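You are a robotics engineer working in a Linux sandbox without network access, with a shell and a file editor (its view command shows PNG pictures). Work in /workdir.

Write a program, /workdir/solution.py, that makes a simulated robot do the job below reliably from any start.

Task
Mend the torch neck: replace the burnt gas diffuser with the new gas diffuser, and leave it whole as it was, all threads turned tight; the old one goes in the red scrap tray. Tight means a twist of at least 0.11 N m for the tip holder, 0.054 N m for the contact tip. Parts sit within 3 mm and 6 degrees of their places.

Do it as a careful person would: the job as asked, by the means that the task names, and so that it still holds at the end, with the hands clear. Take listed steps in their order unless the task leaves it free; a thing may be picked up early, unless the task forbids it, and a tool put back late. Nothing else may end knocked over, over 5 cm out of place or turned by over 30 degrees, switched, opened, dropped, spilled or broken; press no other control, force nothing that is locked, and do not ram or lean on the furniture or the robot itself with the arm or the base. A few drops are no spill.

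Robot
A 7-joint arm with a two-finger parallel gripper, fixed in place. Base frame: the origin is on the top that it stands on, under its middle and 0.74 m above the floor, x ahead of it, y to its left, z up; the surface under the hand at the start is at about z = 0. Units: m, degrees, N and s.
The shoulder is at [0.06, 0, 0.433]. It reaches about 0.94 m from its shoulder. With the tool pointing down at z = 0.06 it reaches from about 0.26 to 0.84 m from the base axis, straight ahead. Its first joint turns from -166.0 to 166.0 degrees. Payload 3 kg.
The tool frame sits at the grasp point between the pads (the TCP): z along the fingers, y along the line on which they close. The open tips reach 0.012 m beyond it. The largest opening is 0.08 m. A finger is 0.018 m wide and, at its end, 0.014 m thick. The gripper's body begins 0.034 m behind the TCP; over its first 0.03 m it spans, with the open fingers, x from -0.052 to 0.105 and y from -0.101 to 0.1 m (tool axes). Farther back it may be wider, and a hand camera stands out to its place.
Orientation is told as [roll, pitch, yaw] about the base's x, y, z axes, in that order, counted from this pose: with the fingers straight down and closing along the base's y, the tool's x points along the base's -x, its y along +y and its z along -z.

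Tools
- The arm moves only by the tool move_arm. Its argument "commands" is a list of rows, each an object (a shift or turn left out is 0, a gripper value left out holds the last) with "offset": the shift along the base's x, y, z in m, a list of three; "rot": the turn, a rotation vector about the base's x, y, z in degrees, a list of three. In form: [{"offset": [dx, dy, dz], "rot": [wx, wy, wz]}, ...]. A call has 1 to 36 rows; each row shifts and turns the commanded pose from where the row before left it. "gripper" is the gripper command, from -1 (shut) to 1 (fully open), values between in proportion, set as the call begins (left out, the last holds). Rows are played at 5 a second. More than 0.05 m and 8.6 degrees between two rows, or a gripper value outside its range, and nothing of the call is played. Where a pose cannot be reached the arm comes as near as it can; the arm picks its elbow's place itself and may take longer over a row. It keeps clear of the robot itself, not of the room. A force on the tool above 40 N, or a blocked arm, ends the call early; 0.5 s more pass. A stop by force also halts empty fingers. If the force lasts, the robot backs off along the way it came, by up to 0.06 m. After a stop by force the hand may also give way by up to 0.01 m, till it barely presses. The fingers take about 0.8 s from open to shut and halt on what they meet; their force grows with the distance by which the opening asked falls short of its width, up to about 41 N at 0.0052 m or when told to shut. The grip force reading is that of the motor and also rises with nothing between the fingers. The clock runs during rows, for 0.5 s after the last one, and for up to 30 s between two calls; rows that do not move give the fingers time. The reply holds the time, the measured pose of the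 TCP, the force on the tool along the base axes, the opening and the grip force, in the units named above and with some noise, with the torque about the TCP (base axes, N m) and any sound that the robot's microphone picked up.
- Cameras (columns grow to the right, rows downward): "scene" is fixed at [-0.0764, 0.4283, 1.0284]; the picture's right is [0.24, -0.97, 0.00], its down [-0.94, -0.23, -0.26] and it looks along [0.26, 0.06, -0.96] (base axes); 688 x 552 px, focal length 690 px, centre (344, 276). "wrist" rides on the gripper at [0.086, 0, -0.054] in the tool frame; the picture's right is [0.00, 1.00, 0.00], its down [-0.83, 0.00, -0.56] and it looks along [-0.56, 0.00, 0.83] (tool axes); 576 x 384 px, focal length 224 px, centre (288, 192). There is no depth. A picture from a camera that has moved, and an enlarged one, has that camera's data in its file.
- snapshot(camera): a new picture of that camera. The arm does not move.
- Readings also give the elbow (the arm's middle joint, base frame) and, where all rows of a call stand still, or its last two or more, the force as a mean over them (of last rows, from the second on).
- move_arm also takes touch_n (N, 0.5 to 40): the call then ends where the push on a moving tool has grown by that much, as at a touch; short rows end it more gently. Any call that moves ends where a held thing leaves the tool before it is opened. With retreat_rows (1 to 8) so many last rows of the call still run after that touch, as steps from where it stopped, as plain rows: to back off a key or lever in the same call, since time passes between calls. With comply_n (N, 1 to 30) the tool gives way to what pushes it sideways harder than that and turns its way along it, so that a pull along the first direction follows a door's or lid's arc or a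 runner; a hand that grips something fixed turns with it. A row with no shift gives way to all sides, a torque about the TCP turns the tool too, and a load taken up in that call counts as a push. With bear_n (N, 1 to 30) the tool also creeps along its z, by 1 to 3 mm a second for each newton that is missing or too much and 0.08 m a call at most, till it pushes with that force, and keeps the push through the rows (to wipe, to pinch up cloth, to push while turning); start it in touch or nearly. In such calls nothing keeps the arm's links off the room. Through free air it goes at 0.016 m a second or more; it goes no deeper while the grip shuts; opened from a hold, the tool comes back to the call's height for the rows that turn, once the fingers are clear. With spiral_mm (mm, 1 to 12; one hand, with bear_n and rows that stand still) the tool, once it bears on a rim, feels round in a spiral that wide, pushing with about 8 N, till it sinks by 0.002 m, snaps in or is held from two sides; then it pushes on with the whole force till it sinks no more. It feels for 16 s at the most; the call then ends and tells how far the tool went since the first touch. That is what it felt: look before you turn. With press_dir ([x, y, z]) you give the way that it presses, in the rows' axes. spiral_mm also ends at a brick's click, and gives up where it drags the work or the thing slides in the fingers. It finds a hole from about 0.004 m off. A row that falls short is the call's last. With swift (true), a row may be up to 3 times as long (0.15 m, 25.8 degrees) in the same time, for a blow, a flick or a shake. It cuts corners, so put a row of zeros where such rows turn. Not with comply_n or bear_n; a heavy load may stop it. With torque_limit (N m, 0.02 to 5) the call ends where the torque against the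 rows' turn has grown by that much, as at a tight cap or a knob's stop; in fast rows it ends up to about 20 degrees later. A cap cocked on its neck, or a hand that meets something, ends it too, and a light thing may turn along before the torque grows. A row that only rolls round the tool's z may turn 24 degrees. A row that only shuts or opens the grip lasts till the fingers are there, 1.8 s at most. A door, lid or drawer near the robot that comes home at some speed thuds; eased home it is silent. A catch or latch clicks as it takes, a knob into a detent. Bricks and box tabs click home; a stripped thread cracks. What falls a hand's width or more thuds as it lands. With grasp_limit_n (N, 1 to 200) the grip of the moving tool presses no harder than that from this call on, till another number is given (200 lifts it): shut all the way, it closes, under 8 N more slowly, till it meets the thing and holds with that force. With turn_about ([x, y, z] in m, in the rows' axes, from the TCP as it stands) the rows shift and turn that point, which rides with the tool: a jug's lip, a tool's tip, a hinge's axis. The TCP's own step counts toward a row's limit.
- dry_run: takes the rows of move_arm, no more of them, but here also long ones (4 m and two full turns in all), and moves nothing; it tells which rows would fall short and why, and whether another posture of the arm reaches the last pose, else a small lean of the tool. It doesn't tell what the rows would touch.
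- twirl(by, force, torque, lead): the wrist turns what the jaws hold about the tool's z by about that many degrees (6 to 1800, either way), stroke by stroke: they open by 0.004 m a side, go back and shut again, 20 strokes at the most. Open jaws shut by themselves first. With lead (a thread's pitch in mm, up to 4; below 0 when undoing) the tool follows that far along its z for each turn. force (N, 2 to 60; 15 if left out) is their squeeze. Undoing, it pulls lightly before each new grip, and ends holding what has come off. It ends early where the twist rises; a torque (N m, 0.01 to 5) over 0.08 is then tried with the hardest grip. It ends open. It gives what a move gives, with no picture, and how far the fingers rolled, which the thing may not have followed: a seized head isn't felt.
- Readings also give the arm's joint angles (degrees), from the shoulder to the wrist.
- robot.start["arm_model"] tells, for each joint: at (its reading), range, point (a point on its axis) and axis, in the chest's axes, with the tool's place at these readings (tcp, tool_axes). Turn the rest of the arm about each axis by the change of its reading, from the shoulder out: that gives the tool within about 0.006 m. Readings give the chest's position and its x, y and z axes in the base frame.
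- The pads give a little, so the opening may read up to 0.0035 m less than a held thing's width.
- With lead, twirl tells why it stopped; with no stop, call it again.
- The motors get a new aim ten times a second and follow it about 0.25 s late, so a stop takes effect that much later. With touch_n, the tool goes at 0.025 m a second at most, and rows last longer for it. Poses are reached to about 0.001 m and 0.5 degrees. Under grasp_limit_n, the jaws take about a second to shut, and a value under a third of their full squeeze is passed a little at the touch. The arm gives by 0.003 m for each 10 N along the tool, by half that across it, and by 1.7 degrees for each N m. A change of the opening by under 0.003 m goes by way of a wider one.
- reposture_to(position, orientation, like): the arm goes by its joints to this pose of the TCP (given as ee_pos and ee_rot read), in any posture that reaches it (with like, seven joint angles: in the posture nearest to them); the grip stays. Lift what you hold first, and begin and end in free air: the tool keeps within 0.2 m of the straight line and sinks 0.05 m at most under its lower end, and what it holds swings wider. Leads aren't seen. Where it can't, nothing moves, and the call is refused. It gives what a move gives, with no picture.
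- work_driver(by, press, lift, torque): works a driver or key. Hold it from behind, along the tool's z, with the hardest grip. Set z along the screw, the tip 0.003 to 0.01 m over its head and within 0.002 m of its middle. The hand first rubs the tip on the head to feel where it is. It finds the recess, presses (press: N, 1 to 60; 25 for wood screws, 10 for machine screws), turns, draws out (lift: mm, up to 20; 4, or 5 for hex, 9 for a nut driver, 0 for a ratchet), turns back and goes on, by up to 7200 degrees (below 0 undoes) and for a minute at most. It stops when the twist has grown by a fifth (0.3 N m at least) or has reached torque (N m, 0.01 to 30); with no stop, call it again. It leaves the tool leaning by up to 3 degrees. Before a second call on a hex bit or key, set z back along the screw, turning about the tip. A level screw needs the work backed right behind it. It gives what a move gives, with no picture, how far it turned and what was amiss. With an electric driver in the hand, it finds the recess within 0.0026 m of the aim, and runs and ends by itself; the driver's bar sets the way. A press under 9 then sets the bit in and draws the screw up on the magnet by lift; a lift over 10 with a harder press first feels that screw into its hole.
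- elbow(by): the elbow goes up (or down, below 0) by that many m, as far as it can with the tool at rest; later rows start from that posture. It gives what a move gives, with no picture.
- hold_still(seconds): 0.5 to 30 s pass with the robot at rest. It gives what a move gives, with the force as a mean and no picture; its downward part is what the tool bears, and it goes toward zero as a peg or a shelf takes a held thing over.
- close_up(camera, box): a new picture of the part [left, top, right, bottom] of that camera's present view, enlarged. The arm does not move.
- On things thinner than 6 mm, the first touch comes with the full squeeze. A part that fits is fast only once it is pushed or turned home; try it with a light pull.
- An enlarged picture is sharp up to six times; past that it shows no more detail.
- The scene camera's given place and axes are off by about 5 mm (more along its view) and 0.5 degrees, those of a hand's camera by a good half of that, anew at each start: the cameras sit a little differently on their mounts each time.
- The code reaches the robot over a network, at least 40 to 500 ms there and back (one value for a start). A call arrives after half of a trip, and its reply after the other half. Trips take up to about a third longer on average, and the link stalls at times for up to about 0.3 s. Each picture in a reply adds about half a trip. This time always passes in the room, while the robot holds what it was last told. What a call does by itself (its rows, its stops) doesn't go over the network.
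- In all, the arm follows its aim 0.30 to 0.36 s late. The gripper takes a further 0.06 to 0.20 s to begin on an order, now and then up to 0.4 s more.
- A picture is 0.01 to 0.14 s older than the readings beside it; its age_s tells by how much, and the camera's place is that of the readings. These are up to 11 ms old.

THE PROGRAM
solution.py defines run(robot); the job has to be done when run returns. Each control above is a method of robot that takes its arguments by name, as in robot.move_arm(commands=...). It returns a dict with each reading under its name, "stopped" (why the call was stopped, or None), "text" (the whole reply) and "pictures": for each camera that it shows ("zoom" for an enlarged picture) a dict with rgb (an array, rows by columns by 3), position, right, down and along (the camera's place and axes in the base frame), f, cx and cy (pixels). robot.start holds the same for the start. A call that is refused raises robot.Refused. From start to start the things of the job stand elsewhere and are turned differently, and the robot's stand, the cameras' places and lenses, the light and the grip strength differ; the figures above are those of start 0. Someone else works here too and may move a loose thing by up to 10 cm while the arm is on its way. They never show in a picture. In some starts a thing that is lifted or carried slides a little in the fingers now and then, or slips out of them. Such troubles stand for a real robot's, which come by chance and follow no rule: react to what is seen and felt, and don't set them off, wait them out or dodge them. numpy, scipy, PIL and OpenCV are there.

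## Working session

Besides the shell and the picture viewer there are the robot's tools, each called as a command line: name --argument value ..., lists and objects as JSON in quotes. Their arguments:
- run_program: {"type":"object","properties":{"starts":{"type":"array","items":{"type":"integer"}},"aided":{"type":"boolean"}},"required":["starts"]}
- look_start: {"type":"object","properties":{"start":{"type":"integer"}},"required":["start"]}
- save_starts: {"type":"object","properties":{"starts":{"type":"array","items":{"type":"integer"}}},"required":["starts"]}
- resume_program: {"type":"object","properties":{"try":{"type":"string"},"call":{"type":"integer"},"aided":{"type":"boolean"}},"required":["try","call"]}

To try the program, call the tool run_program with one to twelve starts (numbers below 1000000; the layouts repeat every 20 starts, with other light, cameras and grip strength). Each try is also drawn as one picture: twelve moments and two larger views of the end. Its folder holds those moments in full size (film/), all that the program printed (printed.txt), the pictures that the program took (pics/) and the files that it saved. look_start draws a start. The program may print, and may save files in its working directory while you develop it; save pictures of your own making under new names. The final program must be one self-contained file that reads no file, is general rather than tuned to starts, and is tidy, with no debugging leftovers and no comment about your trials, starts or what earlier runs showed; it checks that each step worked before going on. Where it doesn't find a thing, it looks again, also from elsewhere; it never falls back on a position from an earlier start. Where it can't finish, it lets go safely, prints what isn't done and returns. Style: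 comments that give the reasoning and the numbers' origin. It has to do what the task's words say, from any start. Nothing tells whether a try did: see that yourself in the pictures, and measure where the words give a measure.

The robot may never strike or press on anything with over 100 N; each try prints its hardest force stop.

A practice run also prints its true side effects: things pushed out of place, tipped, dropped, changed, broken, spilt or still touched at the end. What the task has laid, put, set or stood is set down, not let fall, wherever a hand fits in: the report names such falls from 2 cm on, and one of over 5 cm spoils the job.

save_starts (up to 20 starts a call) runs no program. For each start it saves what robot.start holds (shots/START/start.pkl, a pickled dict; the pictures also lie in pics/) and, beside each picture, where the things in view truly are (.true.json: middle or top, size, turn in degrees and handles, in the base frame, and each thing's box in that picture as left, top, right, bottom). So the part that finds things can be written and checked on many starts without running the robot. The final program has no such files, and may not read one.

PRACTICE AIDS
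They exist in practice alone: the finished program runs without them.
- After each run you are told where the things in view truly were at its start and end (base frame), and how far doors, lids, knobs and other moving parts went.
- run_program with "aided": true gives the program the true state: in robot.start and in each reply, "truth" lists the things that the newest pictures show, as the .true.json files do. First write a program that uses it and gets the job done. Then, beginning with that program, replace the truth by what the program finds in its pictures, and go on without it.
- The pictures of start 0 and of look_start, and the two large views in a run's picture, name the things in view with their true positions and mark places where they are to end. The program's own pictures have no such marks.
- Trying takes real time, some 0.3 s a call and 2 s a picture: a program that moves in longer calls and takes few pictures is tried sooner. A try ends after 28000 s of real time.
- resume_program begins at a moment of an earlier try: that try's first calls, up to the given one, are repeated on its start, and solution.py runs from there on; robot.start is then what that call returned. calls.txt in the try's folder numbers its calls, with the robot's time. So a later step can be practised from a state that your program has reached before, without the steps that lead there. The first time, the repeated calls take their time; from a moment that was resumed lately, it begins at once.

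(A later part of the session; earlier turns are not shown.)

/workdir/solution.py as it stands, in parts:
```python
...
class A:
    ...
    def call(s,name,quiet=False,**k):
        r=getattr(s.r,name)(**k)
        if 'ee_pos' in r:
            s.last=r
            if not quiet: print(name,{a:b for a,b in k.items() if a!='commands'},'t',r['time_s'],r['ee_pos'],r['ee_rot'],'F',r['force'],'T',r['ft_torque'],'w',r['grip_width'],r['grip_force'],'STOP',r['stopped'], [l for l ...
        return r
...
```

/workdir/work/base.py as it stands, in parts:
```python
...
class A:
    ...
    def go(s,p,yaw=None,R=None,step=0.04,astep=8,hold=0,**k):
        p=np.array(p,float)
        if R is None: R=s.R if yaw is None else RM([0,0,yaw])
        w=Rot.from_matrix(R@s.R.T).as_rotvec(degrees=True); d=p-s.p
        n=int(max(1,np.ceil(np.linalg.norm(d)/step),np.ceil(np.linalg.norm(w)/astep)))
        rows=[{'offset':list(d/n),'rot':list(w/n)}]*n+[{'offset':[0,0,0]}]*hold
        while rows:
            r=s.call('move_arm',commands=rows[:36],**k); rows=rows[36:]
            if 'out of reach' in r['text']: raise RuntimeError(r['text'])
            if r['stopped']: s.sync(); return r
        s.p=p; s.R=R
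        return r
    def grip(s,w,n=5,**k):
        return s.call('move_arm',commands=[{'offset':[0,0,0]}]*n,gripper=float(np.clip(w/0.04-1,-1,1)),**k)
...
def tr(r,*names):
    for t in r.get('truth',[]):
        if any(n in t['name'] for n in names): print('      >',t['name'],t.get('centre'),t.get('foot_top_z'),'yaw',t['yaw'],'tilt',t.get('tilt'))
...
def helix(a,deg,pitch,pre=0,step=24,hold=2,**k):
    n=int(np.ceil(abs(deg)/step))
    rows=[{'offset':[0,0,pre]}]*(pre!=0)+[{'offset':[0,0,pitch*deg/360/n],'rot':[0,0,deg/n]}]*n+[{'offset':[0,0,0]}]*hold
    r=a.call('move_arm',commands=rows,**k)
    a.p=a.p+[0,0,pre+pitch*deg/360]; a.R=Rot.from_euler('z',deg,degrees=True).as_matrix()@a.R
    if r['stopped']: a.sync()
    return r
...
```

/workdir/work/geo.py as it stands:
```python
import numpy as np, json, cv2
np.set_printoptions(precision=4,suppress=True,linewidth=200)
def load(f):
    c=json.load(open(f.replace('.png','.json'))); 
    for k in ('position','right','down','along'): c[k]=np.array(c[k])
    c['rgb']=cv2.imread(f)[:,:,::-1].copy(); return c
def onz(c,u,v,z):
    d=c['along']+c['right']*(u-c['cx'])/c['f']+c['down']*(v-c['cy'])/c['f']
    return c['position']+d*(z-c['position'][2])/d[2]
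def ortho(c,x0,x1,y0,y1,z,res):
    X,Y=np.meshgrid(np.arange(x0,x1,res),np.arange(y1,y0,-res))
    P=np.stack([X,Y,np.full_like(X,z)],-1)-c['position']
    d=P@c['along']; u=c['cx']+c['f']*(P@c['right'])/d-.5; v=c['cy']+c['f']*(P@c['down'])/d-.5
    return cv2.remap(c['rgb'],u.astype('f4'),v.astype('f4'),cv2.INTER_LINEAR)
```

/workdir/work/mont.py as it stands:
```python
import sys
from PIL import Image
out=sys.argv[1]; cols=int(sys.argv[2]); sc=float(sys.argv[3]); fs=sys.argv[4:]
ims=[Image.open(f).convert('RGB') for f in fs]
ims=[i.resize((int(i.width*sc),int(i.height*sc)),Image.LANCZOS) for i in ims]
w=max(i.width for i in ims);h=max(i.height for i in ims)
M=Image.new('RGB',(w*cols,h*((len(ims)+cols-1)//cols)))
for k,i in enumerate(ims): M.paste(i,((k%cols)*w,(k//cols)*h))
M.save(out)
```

```bash
cd /workdir; cat runs/018*/printed.txt| sed 's/move_arm//; s/STOP None//; s/\[.stopped.*//' | cut -c1-210 | head -22
```

```text
[0.2399, 0.4995, 0.1536] [-2.62, -0.15, 7.2] [0.24  0.5   0.152]
 {'torque_limit': 0.06} t 275.9 [0.24, 0.4997, 0.1525] [-0.1, 0.0, -59.9] F [-3.7, -0.6, 7.0] T [-0.08, 0.04, 0.0] w 0.0164 44.3  []
      > tip holder [0.24, 0.5, 0.142] [0.129, 0.155] yaw 32.0 tilt 0
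 {'torque_limit': 0.06} t 288.4 [0.2403, 0.4995, 0.1516] [-0.1, 0.2, -60.1] F [-2.2, 2.8, 0.1] T [-0.04, -0.04, 0.03] w 0.0164 44.8  []
      > tip holder [0.24, 0.5, 0.141] [0.128, 0.154] yaw 92.0 tilt 0
 {'torque_limit': 0.06} t 300.1 [0.2404, 0.4995, 0.1505] [-0.2, 0.0, -60.3] F [1.2, 2.1, 0.6] T [-0.06, 0.02, 0.0] w 0.0167 44.8  []
      > tip holder [0.24, 0.5, 0.14] [0.127, 0.153] yaw 152.0 tilt 0
 {'torque_limit': 0.06} t 312.4 [0.2401, 0.4998, 0.1493] [-0.3, -0.1, -60.3] F [-3.5, 2.7, 0.4] T [-0.04, 0.01, 0.04] w 0.0164 45.1  []
      > tip holder [0.24, 0.5, 0.139] [0.126, 0.152] yaw -148.0 tilt 0
 {'torque_limit': 0.06} t 323.9 [0.2413, 0.4996, 0.1484] [0.0, -0.1, -6.3] F [0.3, -1.5, 0.1] T [0.0, 0.14, 0.09] w 0.0162 44.9 STOP stopped in row 13: the torque grew by the amount asked; the commanded pose is
      > tip holder [0.24, 0.5, 0.138] [0.125, 0.151] yaw -31.0 tilt 0
 {'torque_limit': 0.12} t 325.9 [0.2413, 0.4996, 0.1484] [0.0, -0.1, -7.5] F [-0.3, -0.3, 0.2] T [0.0, -0.02, -0.05] w 0.0162 44.7 STOP stopped in row 3: the torque grew by the amount asked; the commanded pose 
-0.030 sd 0.029
      > tip holder [0.24, 0.5, 0.138] [0.125, 0.151] yaw -33.0 tilt 0
 {'torque_limit': 0.16} t 332.2 [0.2413, 0.4995, 0.1484] [0.0, -0.1, -11.4] F [-0.7, -0.3, 1.1] T [-0.02, 0.04, -0.1] w 0.0162 45.3 STOP stopped in row 3: the torque grew by the amount asked; the commanded pose
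0.023 sd 0.019
      > tip holder [0.24, 0.5, 0.138] [0.125, 0.151] yaw -37.0 tilt 0
 {'torque_limit': 0.2} t 339.6 [0.2411, 0.4995, 0.1484] [0.0, -0.1, -19.0] F [0.2, -0.1, 0.4] T [-0.01, -0.07, -0.02] w 0.0163 45.1 STOP stopped in row 5: the torque grew by the amount asked; the commanded pose
-0.007 sd 0.062
      > tip holder [0.24, 0.5, 0.138] [0.125, 0.151] yaw -41.0 tilt 0
 {} t 346.9 [0.2398, 0.5002, 0.167] [0.0, -0.1, -18.7] F [-0.2, -0.1, -0.3] T [0.01, 0.02, 0.03] w 0.0283 0.1  []
 {'gripper': -1.0} t 348.3 [0.2398, 0.5001, 0.1669] [0.0, -0.1, -18.7] F [-0.5, -1.0, -1.3] T [-0.01, 0.01, -0.05] w 0.0111 44.2  ['mean force: [-0.39, -0.6, 0.25]']
```

```bash
cd /workdir; cat > work/e2.py <<'E'
def run(robot):
    a=A(robot); Q=dict(quiet=True)
    T=np.array([.24,.5,0])
    a.p=T+[0,0,.189]
    r=a.go(T+[0,0,.174],step=.003,hold=2)
    for i in range(11):
        r=a.go(a.p-[0,0,.002],hold=2,**Q); print(a.p[2].round(4),r['ee_pos'],r['mean force'],r.get('heard'))
        if r['mean force'][2]>21: break
    tr(robot.snapshot(camera='wrist'),'nozzle')
    a.grip(.04,1)
    tr(robot.snapshot(camera='wrist'),'nozzle')
E
cat work/base.py work/e2.py > solution.py
```

```text
(no output)
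```

resume_program --try "004_start7" --call 18 --aided true

```text
start 7: the program ran to its end; ended at 51 s after 15 calls; force stops 0; side effects: none; picture: runs/019_start7/film.png
truly, at the start (base frame, m): new gas diffuser middle [0.311, 0.308, 0.008], turned -133.0 degrees; contact tip middle [0.24, 0.5, 0.161], turned -90.0 degrees; gas nozzle middle [0.24, 0.5, 0.133], turned -90.0 degrees; red scrap tray top [0.198, 0.765, 0.004], turned -73.0 degrees; leaflet middle [0.459, 0.561, 0.133], turned -96.0 degrees
truly, at the end (base frame, m): new gas diffuser middle [0.311, 0.308, 0.008], turned -133.0 degrees; contact tip middle [0.24, 0.5, 0.161], turned -90.0 degrees; gas nozzle middle [0.24, 0.5, 0.133], turned -90.0 degrees; red scrap tray top [0.198, 0.765, 0.004], turned -73.0 degrees; leaflet middle [0.459, 0.561, 0.133], turned -96.0 degrees; scrap tray middle [0.198, 0.765, 0.015], turned -73.0 degrees
move_arm {} t 30.5 [0.24, 0.4995, 0.174] [0.0, 0.0, 0.0] F [0.7, -0.8, -2.9] T [-0.02, -0.04, 0.01] w 0.0268 44.8 STOP None ['mean force: [0.08, 0.12, -1.89]']
0.172 [0.24, 0.4998, 0.1723] [0.23, 0.13, -1.81] None
0.17 [0.2401, 0.4995, 0.17] [0.32, -0.49, -1.59] None
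0.168 [0.2399, 0.4999, 0.1683] [-0.3, 0.31, -1.28] None
0.166 [0.24, 0.5, 0.1673] [-0.3, -0.1, 0.27] None
0.164 [0.2399, 0.4999, 0.1657] [0.05, -0.36, 1.82] None
0.162 [0.2398, 0.4999, 0.1632] [0.14, 0.12, 1.44] None
0.16 [0.2397, 0.5001, 0.1624] [-0.33, -0.63, 3.52] None
0.158 [0.2399, 0.5001, 0.1616] [-0.48, -1.4, 6.03] None
0.156 [0.24, 0.5002, 0.1608] [-0.61, -1.92, 8.3] None
0.154 [0.2398, 0.5001, 0.1571] [-0.66, -1.67, 6.45] snap
0.152 [0.2398, 0.5001, 0.1568] [-1.71, -2.83, 9.78] None
      > gas nozzle [0.24, 0.5, 0.133] [0.084, 0.181] yaw -90.0 tilt 0
move_arm {'gripper': 0.0} t 50.7 [0.2397, 0.5, 0.1567] [0.0, 0.0, 0.0] F [-0.2, 0.6, 0.6] T [-0.01, 0.0, 0.04] w 0.0398 0.0 STOP None ['mean force: [0.14, -0.08, 0.27]']
      > gas nozzle [0.24, 0.5, 0.133] [0.084, 0.181] yaw -90.0 tilt 0
```

```bash
cd /workdir; cat > work/e2.py <<'E'
def run(robot):
    a=A(robot); Q=dict(quiet=True)
    T=np.array([.24,.5,0])
    a.go(T+[0,0,.167],step=.02,hold=1,yaw=0); a.grip(0,1)
    for i in range(8):
        r=helix(a,-10,0,step=2,hold=0,**Q); print(r['ee_rot'],r['ft_torque'],r.get('heard'))
        if i%2: tr(robot.snapshot(camera='wrist'),'tip')
E
cat work/base.py work/e2.py > solution.py
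```

```text
(no output)
```

resume_program --try "005_start7" --call 40 --aided true

```text
start 7: the program ran to its end; ended at 82 s after 14 calls; force stops 0; side effects: torch tip is still touched; picture: runs/020_start7/film.png
truly, at the start (base frame, m): new gas diffuser middle [0.311, 0.308, 0.008], turned -133.0 degrees; contact tip middle [0.24, 0.5, 0.161], turned -90.0 degrees; gas nozzle middle [0.24, 0.5, 0.133], turned -90.0 degrees; red scrap tray top [0.198, 0.765, 0.004], turned -73.0 degrees; leaflet middle [0.459, 0.561, 0.133], turned -96.0 degrees
truly, at the end (base frame, m): spatter ring middle [0.24, 0.5, 0.121], turned -90.0 degrees; tip holder middle [0.24, 0.5, 0.138], turned -106.0 degrees; contact tip middle [0.24, 0.5, 0.161], turned -106.0 degrees; gas nozzle middle [0.25, 0.378, 0.063], turned -85.0 degrees; burnt gas diffuser middle [0.24, 0.5, 0.108], turned -90.0 degrees; red scrap tray top [0.198, 0.765, 0.004], turned -73.0 degrees; leaflet middle [0.459, 0.561, 0.133], turned -96.0 degrees; scrap tray middle [0.198, 0.765, 0.015], turned -73.0 degrees
move_arm {} t 61.2 [0.2401, 0.5001, 0.1666] [-0.1, -0.1, 0.1] F [0.7, -0.8, -1.2] T [0.01, 0.01, -0.01] w 0.0246 0.1 STOP None []
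move_arm {'gripper': -1.0} t 62.8 [0.2405, 0.4998, 0.1665] [0.3, 0.2, 0.1] F [1.3, -0.2, -0.2] T [0.03, -0.02, 0.01] w 0.0108 44.7 STOP None ['mean force: [0.5, -0.33, -0.19]']
[0.1, 0.1, -9.7] [-0.02, 0.01, 0.17] None
[0.0, 0.1, -20.1] [0.01, -0.02, -0.03] None
      > tip holder [0.24, 0.5, 0.138] [0.125, 0.151] yaw -99.0 tilt 0
      > contact tip [0.24, 0.5, 0.161] [0.142, 0.179] yaw -99.0 tilt 0
[0.0, 0.1, -29.7] [-0.01, 0.03, 0.22] None
[0.0, 0.1, -39.6] [0.02, -0.03, 0.23] None
      > tip holder [0.24, 0.5, 0.138] [0.125, 0.151] yaw -104.0 tilt 0
      > contact tip [0.24, 0.5, 0.161] [0.142, 0.179] yaw -104.0 tilt 0
[-0.1, 0.1, -49.9] [0.01, -0.01, 0.12] None
[0.0, 0.1, -60.0] [0.02, -0.01, 0.12] None
      > tip holder [0.24, 0.5, 0.138] [0.125, 0.151] yaw -105.0 tilt 0
      > contact tip [0.24, 0.5, 0.161] [0.142, 0.179] yaw -105.0 tilt 0
[0.0, 0.2, -69.8] [0.02, 0.0, 0.22] None
[-0.1, 0.1, -80.1] [-0.04, -0.04, 0.14] None
      > tip holder [0.24, 0.5, 0.138] [0.125, 0.151] yaw -106.0 tilt 0
      > contact tip [0.24, 0.5, 0.161] [0.142, 0.179] yaw -106.0 tilt 0
```

```bash
cd /workdir
cd work; python3 -c "
from geo import *
c=load('../runs/004_start7/pics/003_wrist.png'); s=load('../shots/7/pics/000_scene.png')
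z=load('../runs/003_start7/pics/005_zoom.png')
print('plate',[onz(z,*p,.006) for p in [(205,76),(558,313),(435,481),(77,232)]])
print('screws',[onz(z,*p,.007) for p in [(208,101),(527,315),(428,448),(107,224)]])
print('nozzle top',onz(z,459,170,.181))
for h in (.05,.06): print('clamp',h,[onz(z,*p,h) for p in [(273,137),(343,180),(270,280),(200,230)]],onz(z,140,130,h-.015))
print('leaf bottom',onz(s,325,160,0),onz(s,533,323,0))
for t in (.255,.265): print('leaf top',onz(s,653,165,t))
print('leaf back',onz(s,603,238,0))
z=load('../runs/003_start7/pics/007_zoom.png'); cv2.imwrite('a.png',np.hstack([ortho(z,.15,.33,.08,.45,.014,.0008),ortho(c,.15,.33,.08,.45,.014,.0008),ortho(c,.15,.33,.38,.75,.006,.0008)[:463],ortho(s,.15,.33,.38,.75,.006,.0008)[:463]])[:,:,::-1])
"
```

```text
plate [array([0.2828, 0.6318, 0.006 ]), array([0.2826, 0.4539, 0.006 ]), array([0.1944, 0.4541, 0.006 ]), array([0.1941, 0.6321, 0.006 ])]
screws [array([0.2738, 0.6237, 0.007 ]), array([0.274 , 0.4634, 0.007 ]), array([0.2036, 0.4639, 0.007 ]), array([0.204 , 0.6241, 0.007 ])]
nozzle top [0.2376 0.4944 0.181 ]
clamp 0.05 [array([0.2601, 0.5824, 0.05  ]), array([0.2615, 0.5492, 0.05  ]), array([0.2098, 0.5477, 0.05  ]), array([0.2104, 0.5821, 0.05  ])] [0.2361 0.6309 0.035 ]
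clamp 0.06 [array([0.2562, 0.5801, 0.06  ]), array([0.2576, 0.5473, 0.06  ]), array([0.2064, 0.5458, 0.06  ]), array([0.2071, 0.5798, 0.06  ])] [0.2326 0.6282 0.045 ]
leaf bottom [0.3871 0.7743 0.    ] [0.3458 0.3516 0.    ]
leaf top [0.497  0.3425 0.255 ]
leaf top [0.4889 0.3428 0.265 ]
leaf back [0.5342 0.3358 0.    ]
```

View /workdir/work/a.png

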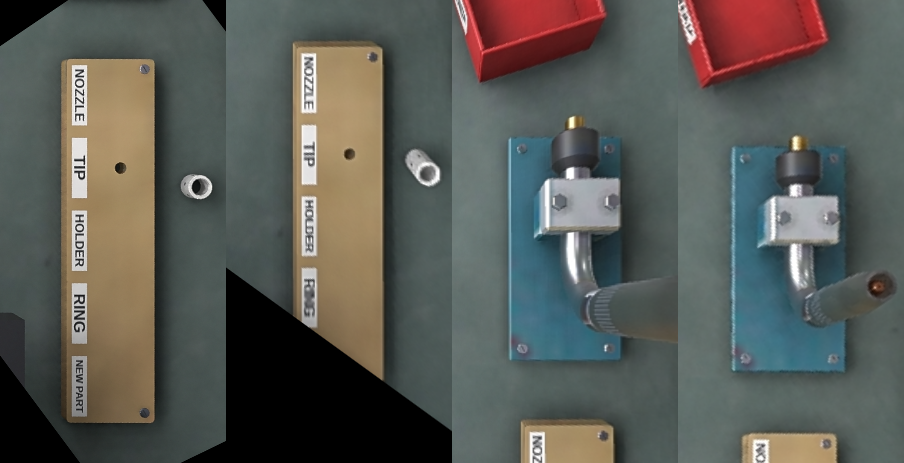

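```bash
cd /workdir
python3 -c "
import pickle
for s in range(20):
    d=pickle.load(open(f'shots/{s}/start.pkl','rb')); print(s,d['joint angles'],d['arm_model']['range'][6],d['arm_model']['point'][0],d['chest position'])
" | cut -c1-150
mkdir -p work/src; cat > work/src/a_head.py <<'E'
"""Mend a torch neck: swap its burnt gas diffuser for the new one."""
from collections import namedtuple

import cv2
import numpy as np
from scipy.optimize import least_squares, minimize
from scipy.spatial import ConvexHull
from scipy.spatial.transform import Rotation

UP = np.array([0.0, 0.0, 1.0])


class Trouble(Exception):
    """A step did not work; the caller may look again and retry."""


class Slipped(Trouble):
    """The part has left the fingers."""


def heading(degrees):
    """The level unit vector at this angle from the base's x."""
    return np.array([np.cos(np.radians(degrees)), np.sin(np.radians(degrees)), 0.0])


def bearing(vector):
    return float(np.degrees(np.arctan2(vector[1], vector[0])))


def wrap(degrees):
    return (degrees + 180.0) % 360.0 - 180.0


def unit(vector):
    return vector / np.linalg.norm(vector, axis=-1, keepdims=True)


def at_height(point, z):
    return np.array([point[0], point[1], z], float)


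def spin(degrees):
    return Rotation.from_euler('z', degrees, degrees=True).as_matrix()


def box(xs, ys, zs):
    return np.array([(x, y, z) for x in xs for y in ys for z in zs], float)


E
cat > work/src/c_arm.py <<'E'
# ---------------------------------------------------------------- the arm

SHOULDER = np.array([0.06, 0.0, 0.433])
TOOL_DOWN = np.diag([-1.0, 1.0, -1.0])
# From the arm's model: the wrist's centre lies 0.207 m behind the TCP and 0.088 m aside; upper arm and forearm
# are 0.327 and 0.393 m long. The elbow's stops leave 0.20 to 0.72 m between shoulder and wrist; keep inside that.
WRIST_BACK, WRIST_ASIDE, UPPER_ARM, FOREARM = 0.207, 0.088, 0.327, 0.393
WRIST_NEAREST, WRIST_FARTHEST = 0.235, 0.690
# The last joint reads about (bearing of the TCP - yaw) and runs from -209 to 119 degrees: so yaw - bearing may
# lie in this range, with a reserve for the elbow's swing.
YAW_RANGE = (-100.0, 190.0)
FINGER_REACH = 0.012


class Pose(namedtuple('Pose', 'p yaw pitch')):
    """A place of the TCP with a yaw that counts whole turns, and a lean about the jaws' closing line."""

    @property
    def axes(self):
        return Rotation.from_euler('yz', [self.pitch, self.yaw], degrees=True).as_matrix() @ TOOL_DOWN

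    def moved(self, shift):
        return self._replace(p=self.p + shift)

    def towards(self, other, share):
        return Pose(*(a + (b - a) * share for a, b in zip(self, other)))


def arm_points(pose):
    """Wrist centre and elbow for this pose, with the elbow upright."""
    along = pose.axes[:, 2]
    flange = pose.p - WRIST_BACK * along
    out = flange - SHOULDER
    wrist = flange - WRIST_ASIDE * unit(out - (out @ along) * along)
    span = np.linalg.norm(wrist - SHOULDER)
    line = (wrist - SHOULDER) / span
    run = (span ** 2 + UPPER_ARM ** 2 - FOREARM ** 2) / (2 * span)
    rise = np.sqrt(max(UPPER_ARM ** 2 - run ** 2, 0.0))
    return wrist, SHOULDER + run * line + rise * unit(UP - line[2] * line)


def overreach(pose):
    """How far the wrist lies beyond (+) or short of (-) its comfortable range."""
    span = np.linalg.norm(arm_points(pose)[0] - SHOULDER)
    return span - np.clip(span, WRIST_NEAREST, WRIST_FARTHEST)


def within_reach(pose):
    """The pose, shifted to or from the base as far as the reach needs."""
    outward = heading(bearing(pose.p - SHOULDER))
    for _ in range(8):
        excess = overreach(pose)
        if abs(excess) < 0.0005:
            break
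        pose = pose.moved(-excess * outward)
    return pose


def yaws_like(yaw, point, period=360.0):
    """All yaws, equal to this one but for whole periods, that the last joint allows at that point."""
    low, high = bearing(point - SHOULDER) + np.array(YAW_RANGE)
    return np.arange(low + (yaw - low) % period, high, period)


class Arm:
    """Moves the tool and keeps account of the commanded pose, which the robot does not tell."""

    def __init__(self, robot):
        self.robot = robot
        self.reply = robot.start
        self.holding = False
        turn = bearing(np.array(self.reply['ee_pos']) - SHOULDER) - self.reply['joint angles'][6]
        self.aim = Pose(None, turn, 0.0)
        self.take_over()

    @property
    def axes(self):
        return Rotation.from_euler('xyz', self.reply['ee_rot'], degrees=True).as_matrix() @ TOOL_DOWN

    @property
    def p(self):
        return np.array(self.reply['ee_pos'], float)

    @property
    def width(self):
        return self.reply['grip_width']

    @property
    def force(self):
        return np.array(self.reply.get('mean force', self.reply['force']), float)

    def take_over(self, yaw=None):
        """After a call that ended early, the commanded pose is where the tool is."""
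        yaw = self.aim.yaw if yaw is None else yaw
        _, pitch, seen = self.reply['ee_rot']
        self.aim = Pose(self.p, yaw + wrap(seen - yaw), pitch)
        self.aim_axes = self.axes
        self.arrivals = 1

    def rows(self, poses):
        rows, p, axes = [], self.aim.p, self.aim_axes
        for pose in poses:
            turn = Rotation.from_matrix(pose.axes @ axes.T).as_rotvec(degrees=True)
            rows.append({'offset': (pose.p - p).tolist(), 'rot': turn.tolist()})
            p, axes = pose.p, pose.axes
        return rows

    def line(self, start, end, step=0.04, turn=8.0):
        """The poses of a straight move, one a row; a row may shift 0.05 m and turn 8.6 degrees at the most."""
        angle = np.hypot(end.yaw - start.yaw, end.pitch - start.pitch)
        count = int(np.ceil(max(np.linalg.norm(end.p - start.p) / step, angle / turn, 1)))
        return [start.towards(end, (i + 1) / count) for i in range(count)]

    def play(self, poses, **options):
        """Plays the poses and tells whether the move ran to its end."""
        for first in range(0, len(poses), 36):
            batch = poses[first:first + 36]
            joint = self.reply['joint angles'][6]
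            self.reply = self.robot.move_arm(commands=self.rows(batch), **options)
            cut_short = bool(self.reply['stopped']) or 'out of reach' in self.reply['text']
            if cut_short:
                self.take_over(self.aim.yaw + joint - self.reply['joint angles'][6])
            else:
                self.aim, self.aim_axes = batch[-1], batch[-1].axes
            # The thinnest thing gripped is 0.011 m wide, so jaws under 0.006 m are empty.
            if self.holding and (self.width < 0.006 or 'left the' in (self.reply['stopped'] or '')):
                self.holding = False
                raise Slipped('the part slipped out of the fingers')
            if cut_short:
                return False
        return True

    def go(self, pose, step=0.04, turn=8.0, rest=0, **options):
        return self.play(self.line(self.aim, pose, step, turn) + [pose] * rest, **options)

    def shift(self, dz, **options):
        return self.go(self.aim.moved(dz * UP), **options)

    def settle_account(self):
        """In free air the tool rests within some 0.5 mm of its command, on either side: the mean of these
        misses is the error of the account."""
        self.arrivals += 1
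        self.aim = self.aim.moved((self.p - self.aim.p) / min(self.arrivals, 10))

    def open(self, width):
        self.holding = False
        self.play([self.aim], gripper=float(np.clip(width / 0.04 - 1, -1, 1)))

    def shut(self):
        self.play([self.aim], gripper=-1.0)
        return self.width

    def can_play(self, poses):
        """Asks the robot whether a path is within its joints' range and clear of its own body."""
        picked = [poses[i] for i in np.unique(np.linspace(0, len(poses) - 1, 30).round().astype(int))]
        try:
            return 'fall short' not in self.robot.dry_run(commands=self.rows(picked))['text']
        except self.robot.Refused:
            return False


E
cat > work/src/d_room.py <<'E'
# ---------------------------------------------------------------- keeping clear

class Solid:
    """A convex obstacle."""

    def __init__(self, corners):
        self.planes = np.unique(ConvexHull(corners).equations.round(6), axis=0)

    def distance(self, points):
        """Distance outside the solid; at its edges it comes out somewhat too small, which is the safe side."""
        return (points @ self.planes[:, :3].T + self.planes[:, 3]).max(axis=-1)


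def placed(corners, origin, yaw):
    return corners @ spin(yaw).T + at_height(origin, 0.0)


# The robot's pedestal with its foot and its post, as measured in the scene pictures.
PEDESTAL = [Solid(box((-0.18, 0.155), (-0.135, 0.225), (0.0, 0.1))),
            Solid(box((-0.1, 0.14), (-0.1, 0.1), (0.1, 0.5))),
            Solid(box((-0.19, -0.11), (0.14, 0.22), (0.1, 1.2)))]


def grid(xs, ys, zs, step=0.014):
    """Points that fill a box."""
    return box(*(np.linspace(a, b, int(np.ceil(abs(b - a) / step)) + 1) for a, b in (xs, ys, zs)))


# The hand in tool axes, from the robot's description: the palm, the camera on its arm, and the wrist behind.
HAND = np.vstack([grid((-0.052, 0.035), (-0.101, 0.101), (-0.034, -0.034)),
                  grid((-0.052, 0.035), (-0.101, 0.101), (-0.065, -0.1), 0.035),
                  grid((0.035, 0.11), (-0.022, 0.022), (-0.034, -0.076)),
                  grid((-0.06, 0.06), (-0.06, 0.06), (-0.13, -0.25), 0.04)])


def finger_points(opening):
    """The fingers in tool axes: 0.018 m wide, 0.014 m thick at their ends and twice that at the palm."""
    inner = opening / 2
    finger = np.vstack([grid((-0.009, 0.009), (inner, inner + 0.014), (FINGER_REACH, -0.008), 0.009),
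                        grid((-0.011, 0.011), (inner + 0.004, inner + 0.022), (-0.02, -0.02), 0.009),
                        grid((-0.011, 0.011), (inner + 0.008, inner + 0.028), (-0.03, -0.03), 0.009)])
    return np.vstack([finger, finger * [1, -1, 1]])


def forearm_points(pose):
    """The underside of wrist and forearm: 0.06 m thick about their axis, and bulging to 0.11 m at the sides."""
    wrist, elbow = arm_points(pose)
    side = heading(bearing(wrist - SHOULDER) + 90)
    return np.array([wrist + (elbow - wrist) * share + side * aside - UP * (0.06 if abs(aside) < 0.1 else 0.03)
                     for share in np.arange(-0.15, 0.6, 0.05) for aside in np.linspace(-0.11, 0.11, 9)])


def gap(points, solids):
    return min((solid.distance(points).min() for solid in solids), default=1.0)


def hand_gap(pose, solids):
    """The least distance of palm, camera and forearm from the bench and the solids."""
    hand = HAND @ pose.axes.T + pose.p
    return min(hand[:, 2].min(), gap(hand, solids + PEDESTAL), gap(forearm_points(pose), solids))


def finger_gap(pose, opening, solids):
    return gap(finger_points(opening) @ pose.axes.T + pose.p, solids + PEDESTAL)


def route(arm, goal, solids, load):
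    """Up, across and down to the goal, at the lowest height where hand and load (points in tool axes) stay
    0.015 m clear, or as clear as they are at the path's ends."""
    def clearance(pose):
        ends = np.vstack([finger_points(arm.width), load]) @ pose.axes.T + pose.p
        return min(hand_gap(pose, solids), ends[:, 2].min(), gap(ends, solids + PEDESTAL))

    start = arm.aim
    wanted = min(0.015, clearance(start), clearance(goal)) - 0.001
    for height in np.arange(min(start.p[2], goal.p[2]), 0.5, 0.02):
        corners = [start] + [end._replace(p=at_height(end.p, max(height, end.p[2]))) for end in (start, goal)]
        corners = [a for a, b in zip(corners, [None] + corners) if b is None or differ(a, b)]
        corners += [goal] * differ(corners[-1], goal)
        legs = list(zip(corners, corners[1:]))
        if all(clearance(within_reach(pose)) >= wanted for a, b in legs for pose in arm.line(a, b, 0.02)):
            path = [start]
            for pose in [within_reach(pose) for a, b in legs for pose in arm.line(a, b)][:-1] + [goal]:
                path += arm.line(path[-1], pose, 0.048, 8.2)
            return path[1:]
    return None


def differ(a, b):
    return bool(np.linalg.norm(a.p - b.p) > 1e-5 or abs(a.yaw - b.yaw) + abs(a.pitch - b.pitch) > 1e-3)


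E
cat > work/src/z_survey.py <<'E'
import json
np.set_printoptions(precision=4,suppress=True,linewidth=200)
LOG=[]
class Spy:
    def __init__(s,r): s._r=r; s.start=r.start; s.Refused=r.Refused; s.T={}; s.note(r.start); s.tag=''; s.last=r.start
    def note(s,r):
        for t in r.get('truth',[]):
            o=s.T.get(t['name']); k='centre' if 'centre' in t else 'top'
            if o and np.linalg.norm(np.subtract(o[k],t[k]))>.008 and np.linalg.norm(np.subtract(t[k],s.last['ee_pos']))>.07: print('   MOVED',t['name'],o[k],t[k],t['tilt'] if 'tilt' in t else '','tcp',s.last['ee_pos'],s.last['time_s'])
            s.T[t['name']]=t
    def __getattr__(s,n):
        def f(**k):
            r=getattr(s._r,n)(**k)
            if 'ee_pos' in r: s.last=r
            s.note(r)
            if r['stopped'] or 'out of reach' in r['text'] or 'heard' in r or 'would fall' in r['text']: print('  !',n,r.get('time_s'),r.get('ee_pos'),r.get('grip_width'),r['stopped'],r.get('heard'),[l for l in r['text'].split('\n') if 'short' in l])
            if r.get('pictures'):
                LOG.append(dict(tag=s.tag,kind=n,p=s.last['ee_pos'],rot=s.last['ee_rot'],w=s.last['grip_width'],truth=list(s.T.values()))); json.dump(LOG,open('log.json','w'))
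            return r
        return f
def zoom(robot,c,P,half):
    d=np.array(P)-c['position']; z=d@c['along']
    u=c['cx']+c['f']*(d@c['right'])/z; v=c['cy']+c['f']*(d@c['down'])/z; h=half*c['f']/z
    return robot.close_up(camera='wrist',box=[int(max(0,u-h)),int(max(0,v-h)),int(min(576,u+h)),int(min(384,v+h))])
def run(robot):
    robot=Spy(robot); a=Arm(robot); TT=robot.T
    def look(tag,P=None,half=.04):
        robot.tag=tag; c=robot.snapshot(camera='wrist')['pictures']['wrist']
        if P is not None: zoom(robot,c,P,half)
    T=at_height(TT['gas nozzle']['centre'],0); u=TT['gas nozzle']['yaw']+180; U=heading(u); V=heading(u+90)
    fixed=[Solid(placed(box((-.04,.14),(-.044,.044),(0,.055)),T,u)),Solid(placed(box((-.014,.014),(-.014,.014),(0,.181)),T,u)),
           Solid(placed(box((-.383,-.093),(-.035,.035),(0,.014)),T,u)),Solid(placed(box((-.2,.3),(-.42,-.2),(0,.265)),T,u))]
    def travel(goal,load=np.zeros((1,3)),extra=[]):
        path=route(a,goal,fixed+extra,load)
        if not a.play(path+[goal]): raise Trouble('travel')
        a.settle_account()
    az=bearing(T-SHOULDER)
    y=min(yaws_like(u+90,T,180),key=lambda y:abs(y-az))
    # survey views
    travel(Pose(T+U*0+UP*.40,y,34.)); look('survey'); robot.snapshot(camera='scene')
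    for yy in (az+45,az+135,az-45):
        travel(Pose(T+UP*.225,yy,0.)); look('nozzle',T+UP*.15,.05)
    a.go(Pose(T+UP*.157,a.aim.yaw,0.),step=.02,rest=1); a.shut(); a.holding=True
    def off(name):
        t=TT[name]; print(f"   {name} t={a.reply['time_s']} inhand",(a.axes.T@(np.array(t['centre'])-a.p)*1000).round(1),'tilt',t['tilt'],'w',a.width,'tcp',a.p)
    def setdown(z):
        a.go(a.aim._replace(p=at_height(a.aim.p,z+.004)),step=.02,rest=1)
        for i in range(7):
            a.shift(-.002,rest=2)
            if a.force[2]>2: break
    spots=[within_reach(Pose(T+V*.14+U*k+UP*.02,0,0)).p for k in (.1,-.06)]
    spots=[at_height(s if np.linalg.norm(s[:2]-SHOULDER[:2])>.36 else T+V*.14+U*.05*np.sign(U@(T-SHOULDER)),0) for s in spots]
    name='gas nozzle'
    try:
        off(name); look('held nozzle',a.p-UP*.02,.06)
        a.shift(.02,step=.003); a.shift(.09,step=.02); off(name)
        load=grid((-.014,.014),(-.014,.014),(0,.074))
        for k in range(2):
            travel(Pose(spots[0]+UP*.12,a.aim.yaw,0.),load); off(name); setdown(.073); off(name); a.open(.05); a.shift(.06)
            look('nozzle stands',spots[0]+UP*.05,.07)
            if k==1: break
            c=np.array(TT[name]['centre']); a.go(Pose(at_height(c,.073),a.aim.yaw,0.),step=.02,rest=1); a.shut(); a.holding=True; off(name)
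            a.shift(.04); off(name); travel(Pose(T+UP*.28,a.aim.yaw,0.),load); off(name); look('held nozzle',a.p-UP*.02,.06)
    except Slipped as e:
        print('SLIP',TT[name]); robot.hold_still(seconds=2); robot.tag='slipped'; robot.snapshot(camera='scene'); look('slipped'); print(TT[name]); a.open(.05); a.shift(.03)
    name='new gas diffuser'
    c=np.array(TT['gas nozzle']['centre']); fixed.append(Solid(placed(box((-.014,.014),(-.014,.014),(0,.097)),c,0)))
    travel(Pose(T+UP*.23,a.aim.yaw,0.)); look('stack',T+UP*.15,.05)
    try:
      for k in range(3):
        robot.snapshot(camera='scene')
        for again in range(2):
            c=np.array(TT[name]['centre']); best=None
            for pitch in (0,12,-12,22,-22):
                for yy in sorted(yaws_like(0,c,15),key=lambda y:abs(y-a.aim.yaw)):
                    g=Pose(c+UP*(.006+abs(pitch)*.0001),yy,pitch)
                    if overreach(g)==0 and overreach(g.moved(UP*.05))==0 and hand_gap(g,fixed)>.008:
                        path=route(a,g.moved(UP*.05),fixed,np.zeros((1,3)))
                        if path and a.can_play(path+[g]): best=g; break
                if best: break
            print('grasp',best)
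            travel(best.moved(UP*.05)); look('new',c,.04)
            if np.linalg.norm(c-TT[name]['centre'])<.003: break
        a.go(best,step=.02,rest=1); a.shut(); a.holding=True; off(name); a.shift(.05); off(name); look('held new',a.p,.03)
        travel(Pose(T+UP*.23,a.aim.yaw,a.aim.pitch)); off(name)
        travel(best.moved(UP*.05)); off(name); look('held new',a.p,.03); setdown(best.p[2]); off(name); a.open(.045); a.shift(.05)
        travel(Pose(T+UP*.23,a.aim.yaw,0.))
    except Slipped as e:
        print('SLIP',TT[name]); robot.hold_still(seconds=2); robot.tag='slipped'; robot.snapshot(camera='scene'); look('slipped'); print(TT[name]); a.open(.05)
E
cat work/src/a_head.py work/src/c_arm.py work/src/d_room.py work/src/z_survey.py > solution.py
```

```text
0 [48.8, -27.6, 2.3, 144.1, 1.2, 63.5, 50.3] [-209.0, 119.0] [0.06, 0.0, 0.0] [-0.0001, -0.0, 0.433]
1 [56.7, -22.9, 1.8, 143.5, 0.8, 59.4, 57.9] [-209.0, 119.0] [0.06, 0.0, 0.0] [-0.0, 0.0001, 0.4331]
2 [10.2, -22.8, 1.2, 137.6, 0.5, 65.2, 11.1] [-209.0, 119.0] [0.06, 0.0, 0.0] [0.0001, -0.0001, 0.4329]
3 [69.3, -5.0, 20.5, 124.6, 2.0, 60.1, 88.7] [-209.0, 119.0] [0.06, 0.0, 0.0] [-0.0001, -0.0, 0.4331]
4 [28.5, -16.0, 2.1, 144.3, 0.7, 51.7, 30.0] [-209.0, 119.0] [0.06, 0.0, 0.0] [-0.0, -0.0, 0.4329]
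5 [73.7, -21.9, 10.3, 148.6, 4.8, 53.1, 80.4] [-209.0, 119.0] [0.06, 0.0, 0.0] [0.0001, -0.0002, 0.433]
6 [89.5, -0.4, 2.8, 129.5, 0.0, 50.9, 92.3] [-209.0, 119.0] [0.06, 0.0, 0.0] [0.0, -0.0001, 0.4331]
7 [34.2, -16.6, 2.4, 147.5, 0.9, 49.1, 35.9] [-209.0, 119.0] [0.06, 0.0, 0.0] [-0.0001, 0.0001, 0.433]
8 [69.8, -30.9, 54.7, 136.3, 27.4, 65.5, 108.1] [-209.0, 119.0] [0.06, 0.0, 0.0] [-0.0, 0.0001, 0.433]
9 [5.7, -20.2, -36.0, 144.6, -14.8, 52.8, -19.5] [-209.0, 119.0] [0.06, 0.0, 0.0] [-0.0001, -0.0001, 0.433]
10 [74.2, -2.1, 1.4, 126.3, 0.1, 55.8, 75.6] [-209.0, 119.0] [0.06, 0.0, 0.0] [-0.0002, -0.0, 0.433]
11 [76.4, -18.0, 1.8, 135.3, 0.6, 62.7, 77.9] [-209.0, 119.0] [0.06, 0.0, 0.0] [-0.0, -0.0, 0.4331]
12 [48.1, -19.1, 2.3, 135.3, 0.8, 63.7, 50.0] [-209.0, 119.0] [0.06, 0.0, 0.0] [0.0001, -0.0, 0.433]
13 [53.1, -3.5, 2.1, 130.9, 0.2, 52.6, 55.1] [-209.0, 119.0] [0.06, 0.0, 0.0] [0.0002, -0.0, 0.4327]
14 [81.3, -1.9, 5.5, 125.1, 0.2, 56.9, 86.7] [-209.0, 119.0] [0.06, 0.0, 0.0] [0.0001, -0.0001, 0.4329]
15 [39.8, -29.5, 1.4, 149.1, 0.8, 60.4, 40.7] [-209.0, 119.0] [0.06, 0.0, 0.0] [-0.0001, 0.0, 0.4332]
16 [13.7, -22.9, 1.6, 153.9, 0.8, 48.9, 14.7] [-209.0, 119.0] [0.06, 0.0, 0.0] [-0.0, -0.0001, 0.4329]
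17 [59.2, -21.5, 1.5, 143.1, 0.7, 58.3, 60.2] [-209.0, 119.0] [0.06, 0.0, 0.0] [0.0001, 0.0, 0.433]
18 [8.4, -21.5, 1.4, 139.9, 0.6, 61.6, 9.5] [-209.0, 119.0] [0.06, 0.0, 0.0] [-0.0, -0.0001, 0.4329]
19 [23.5, -26.2, 1.8, 155.7, 1.1, 50.5, 24.5] [-209.0, 119.0] [0.06, 0.0, 0.0] [0.0, 0.0, 0.433]
```

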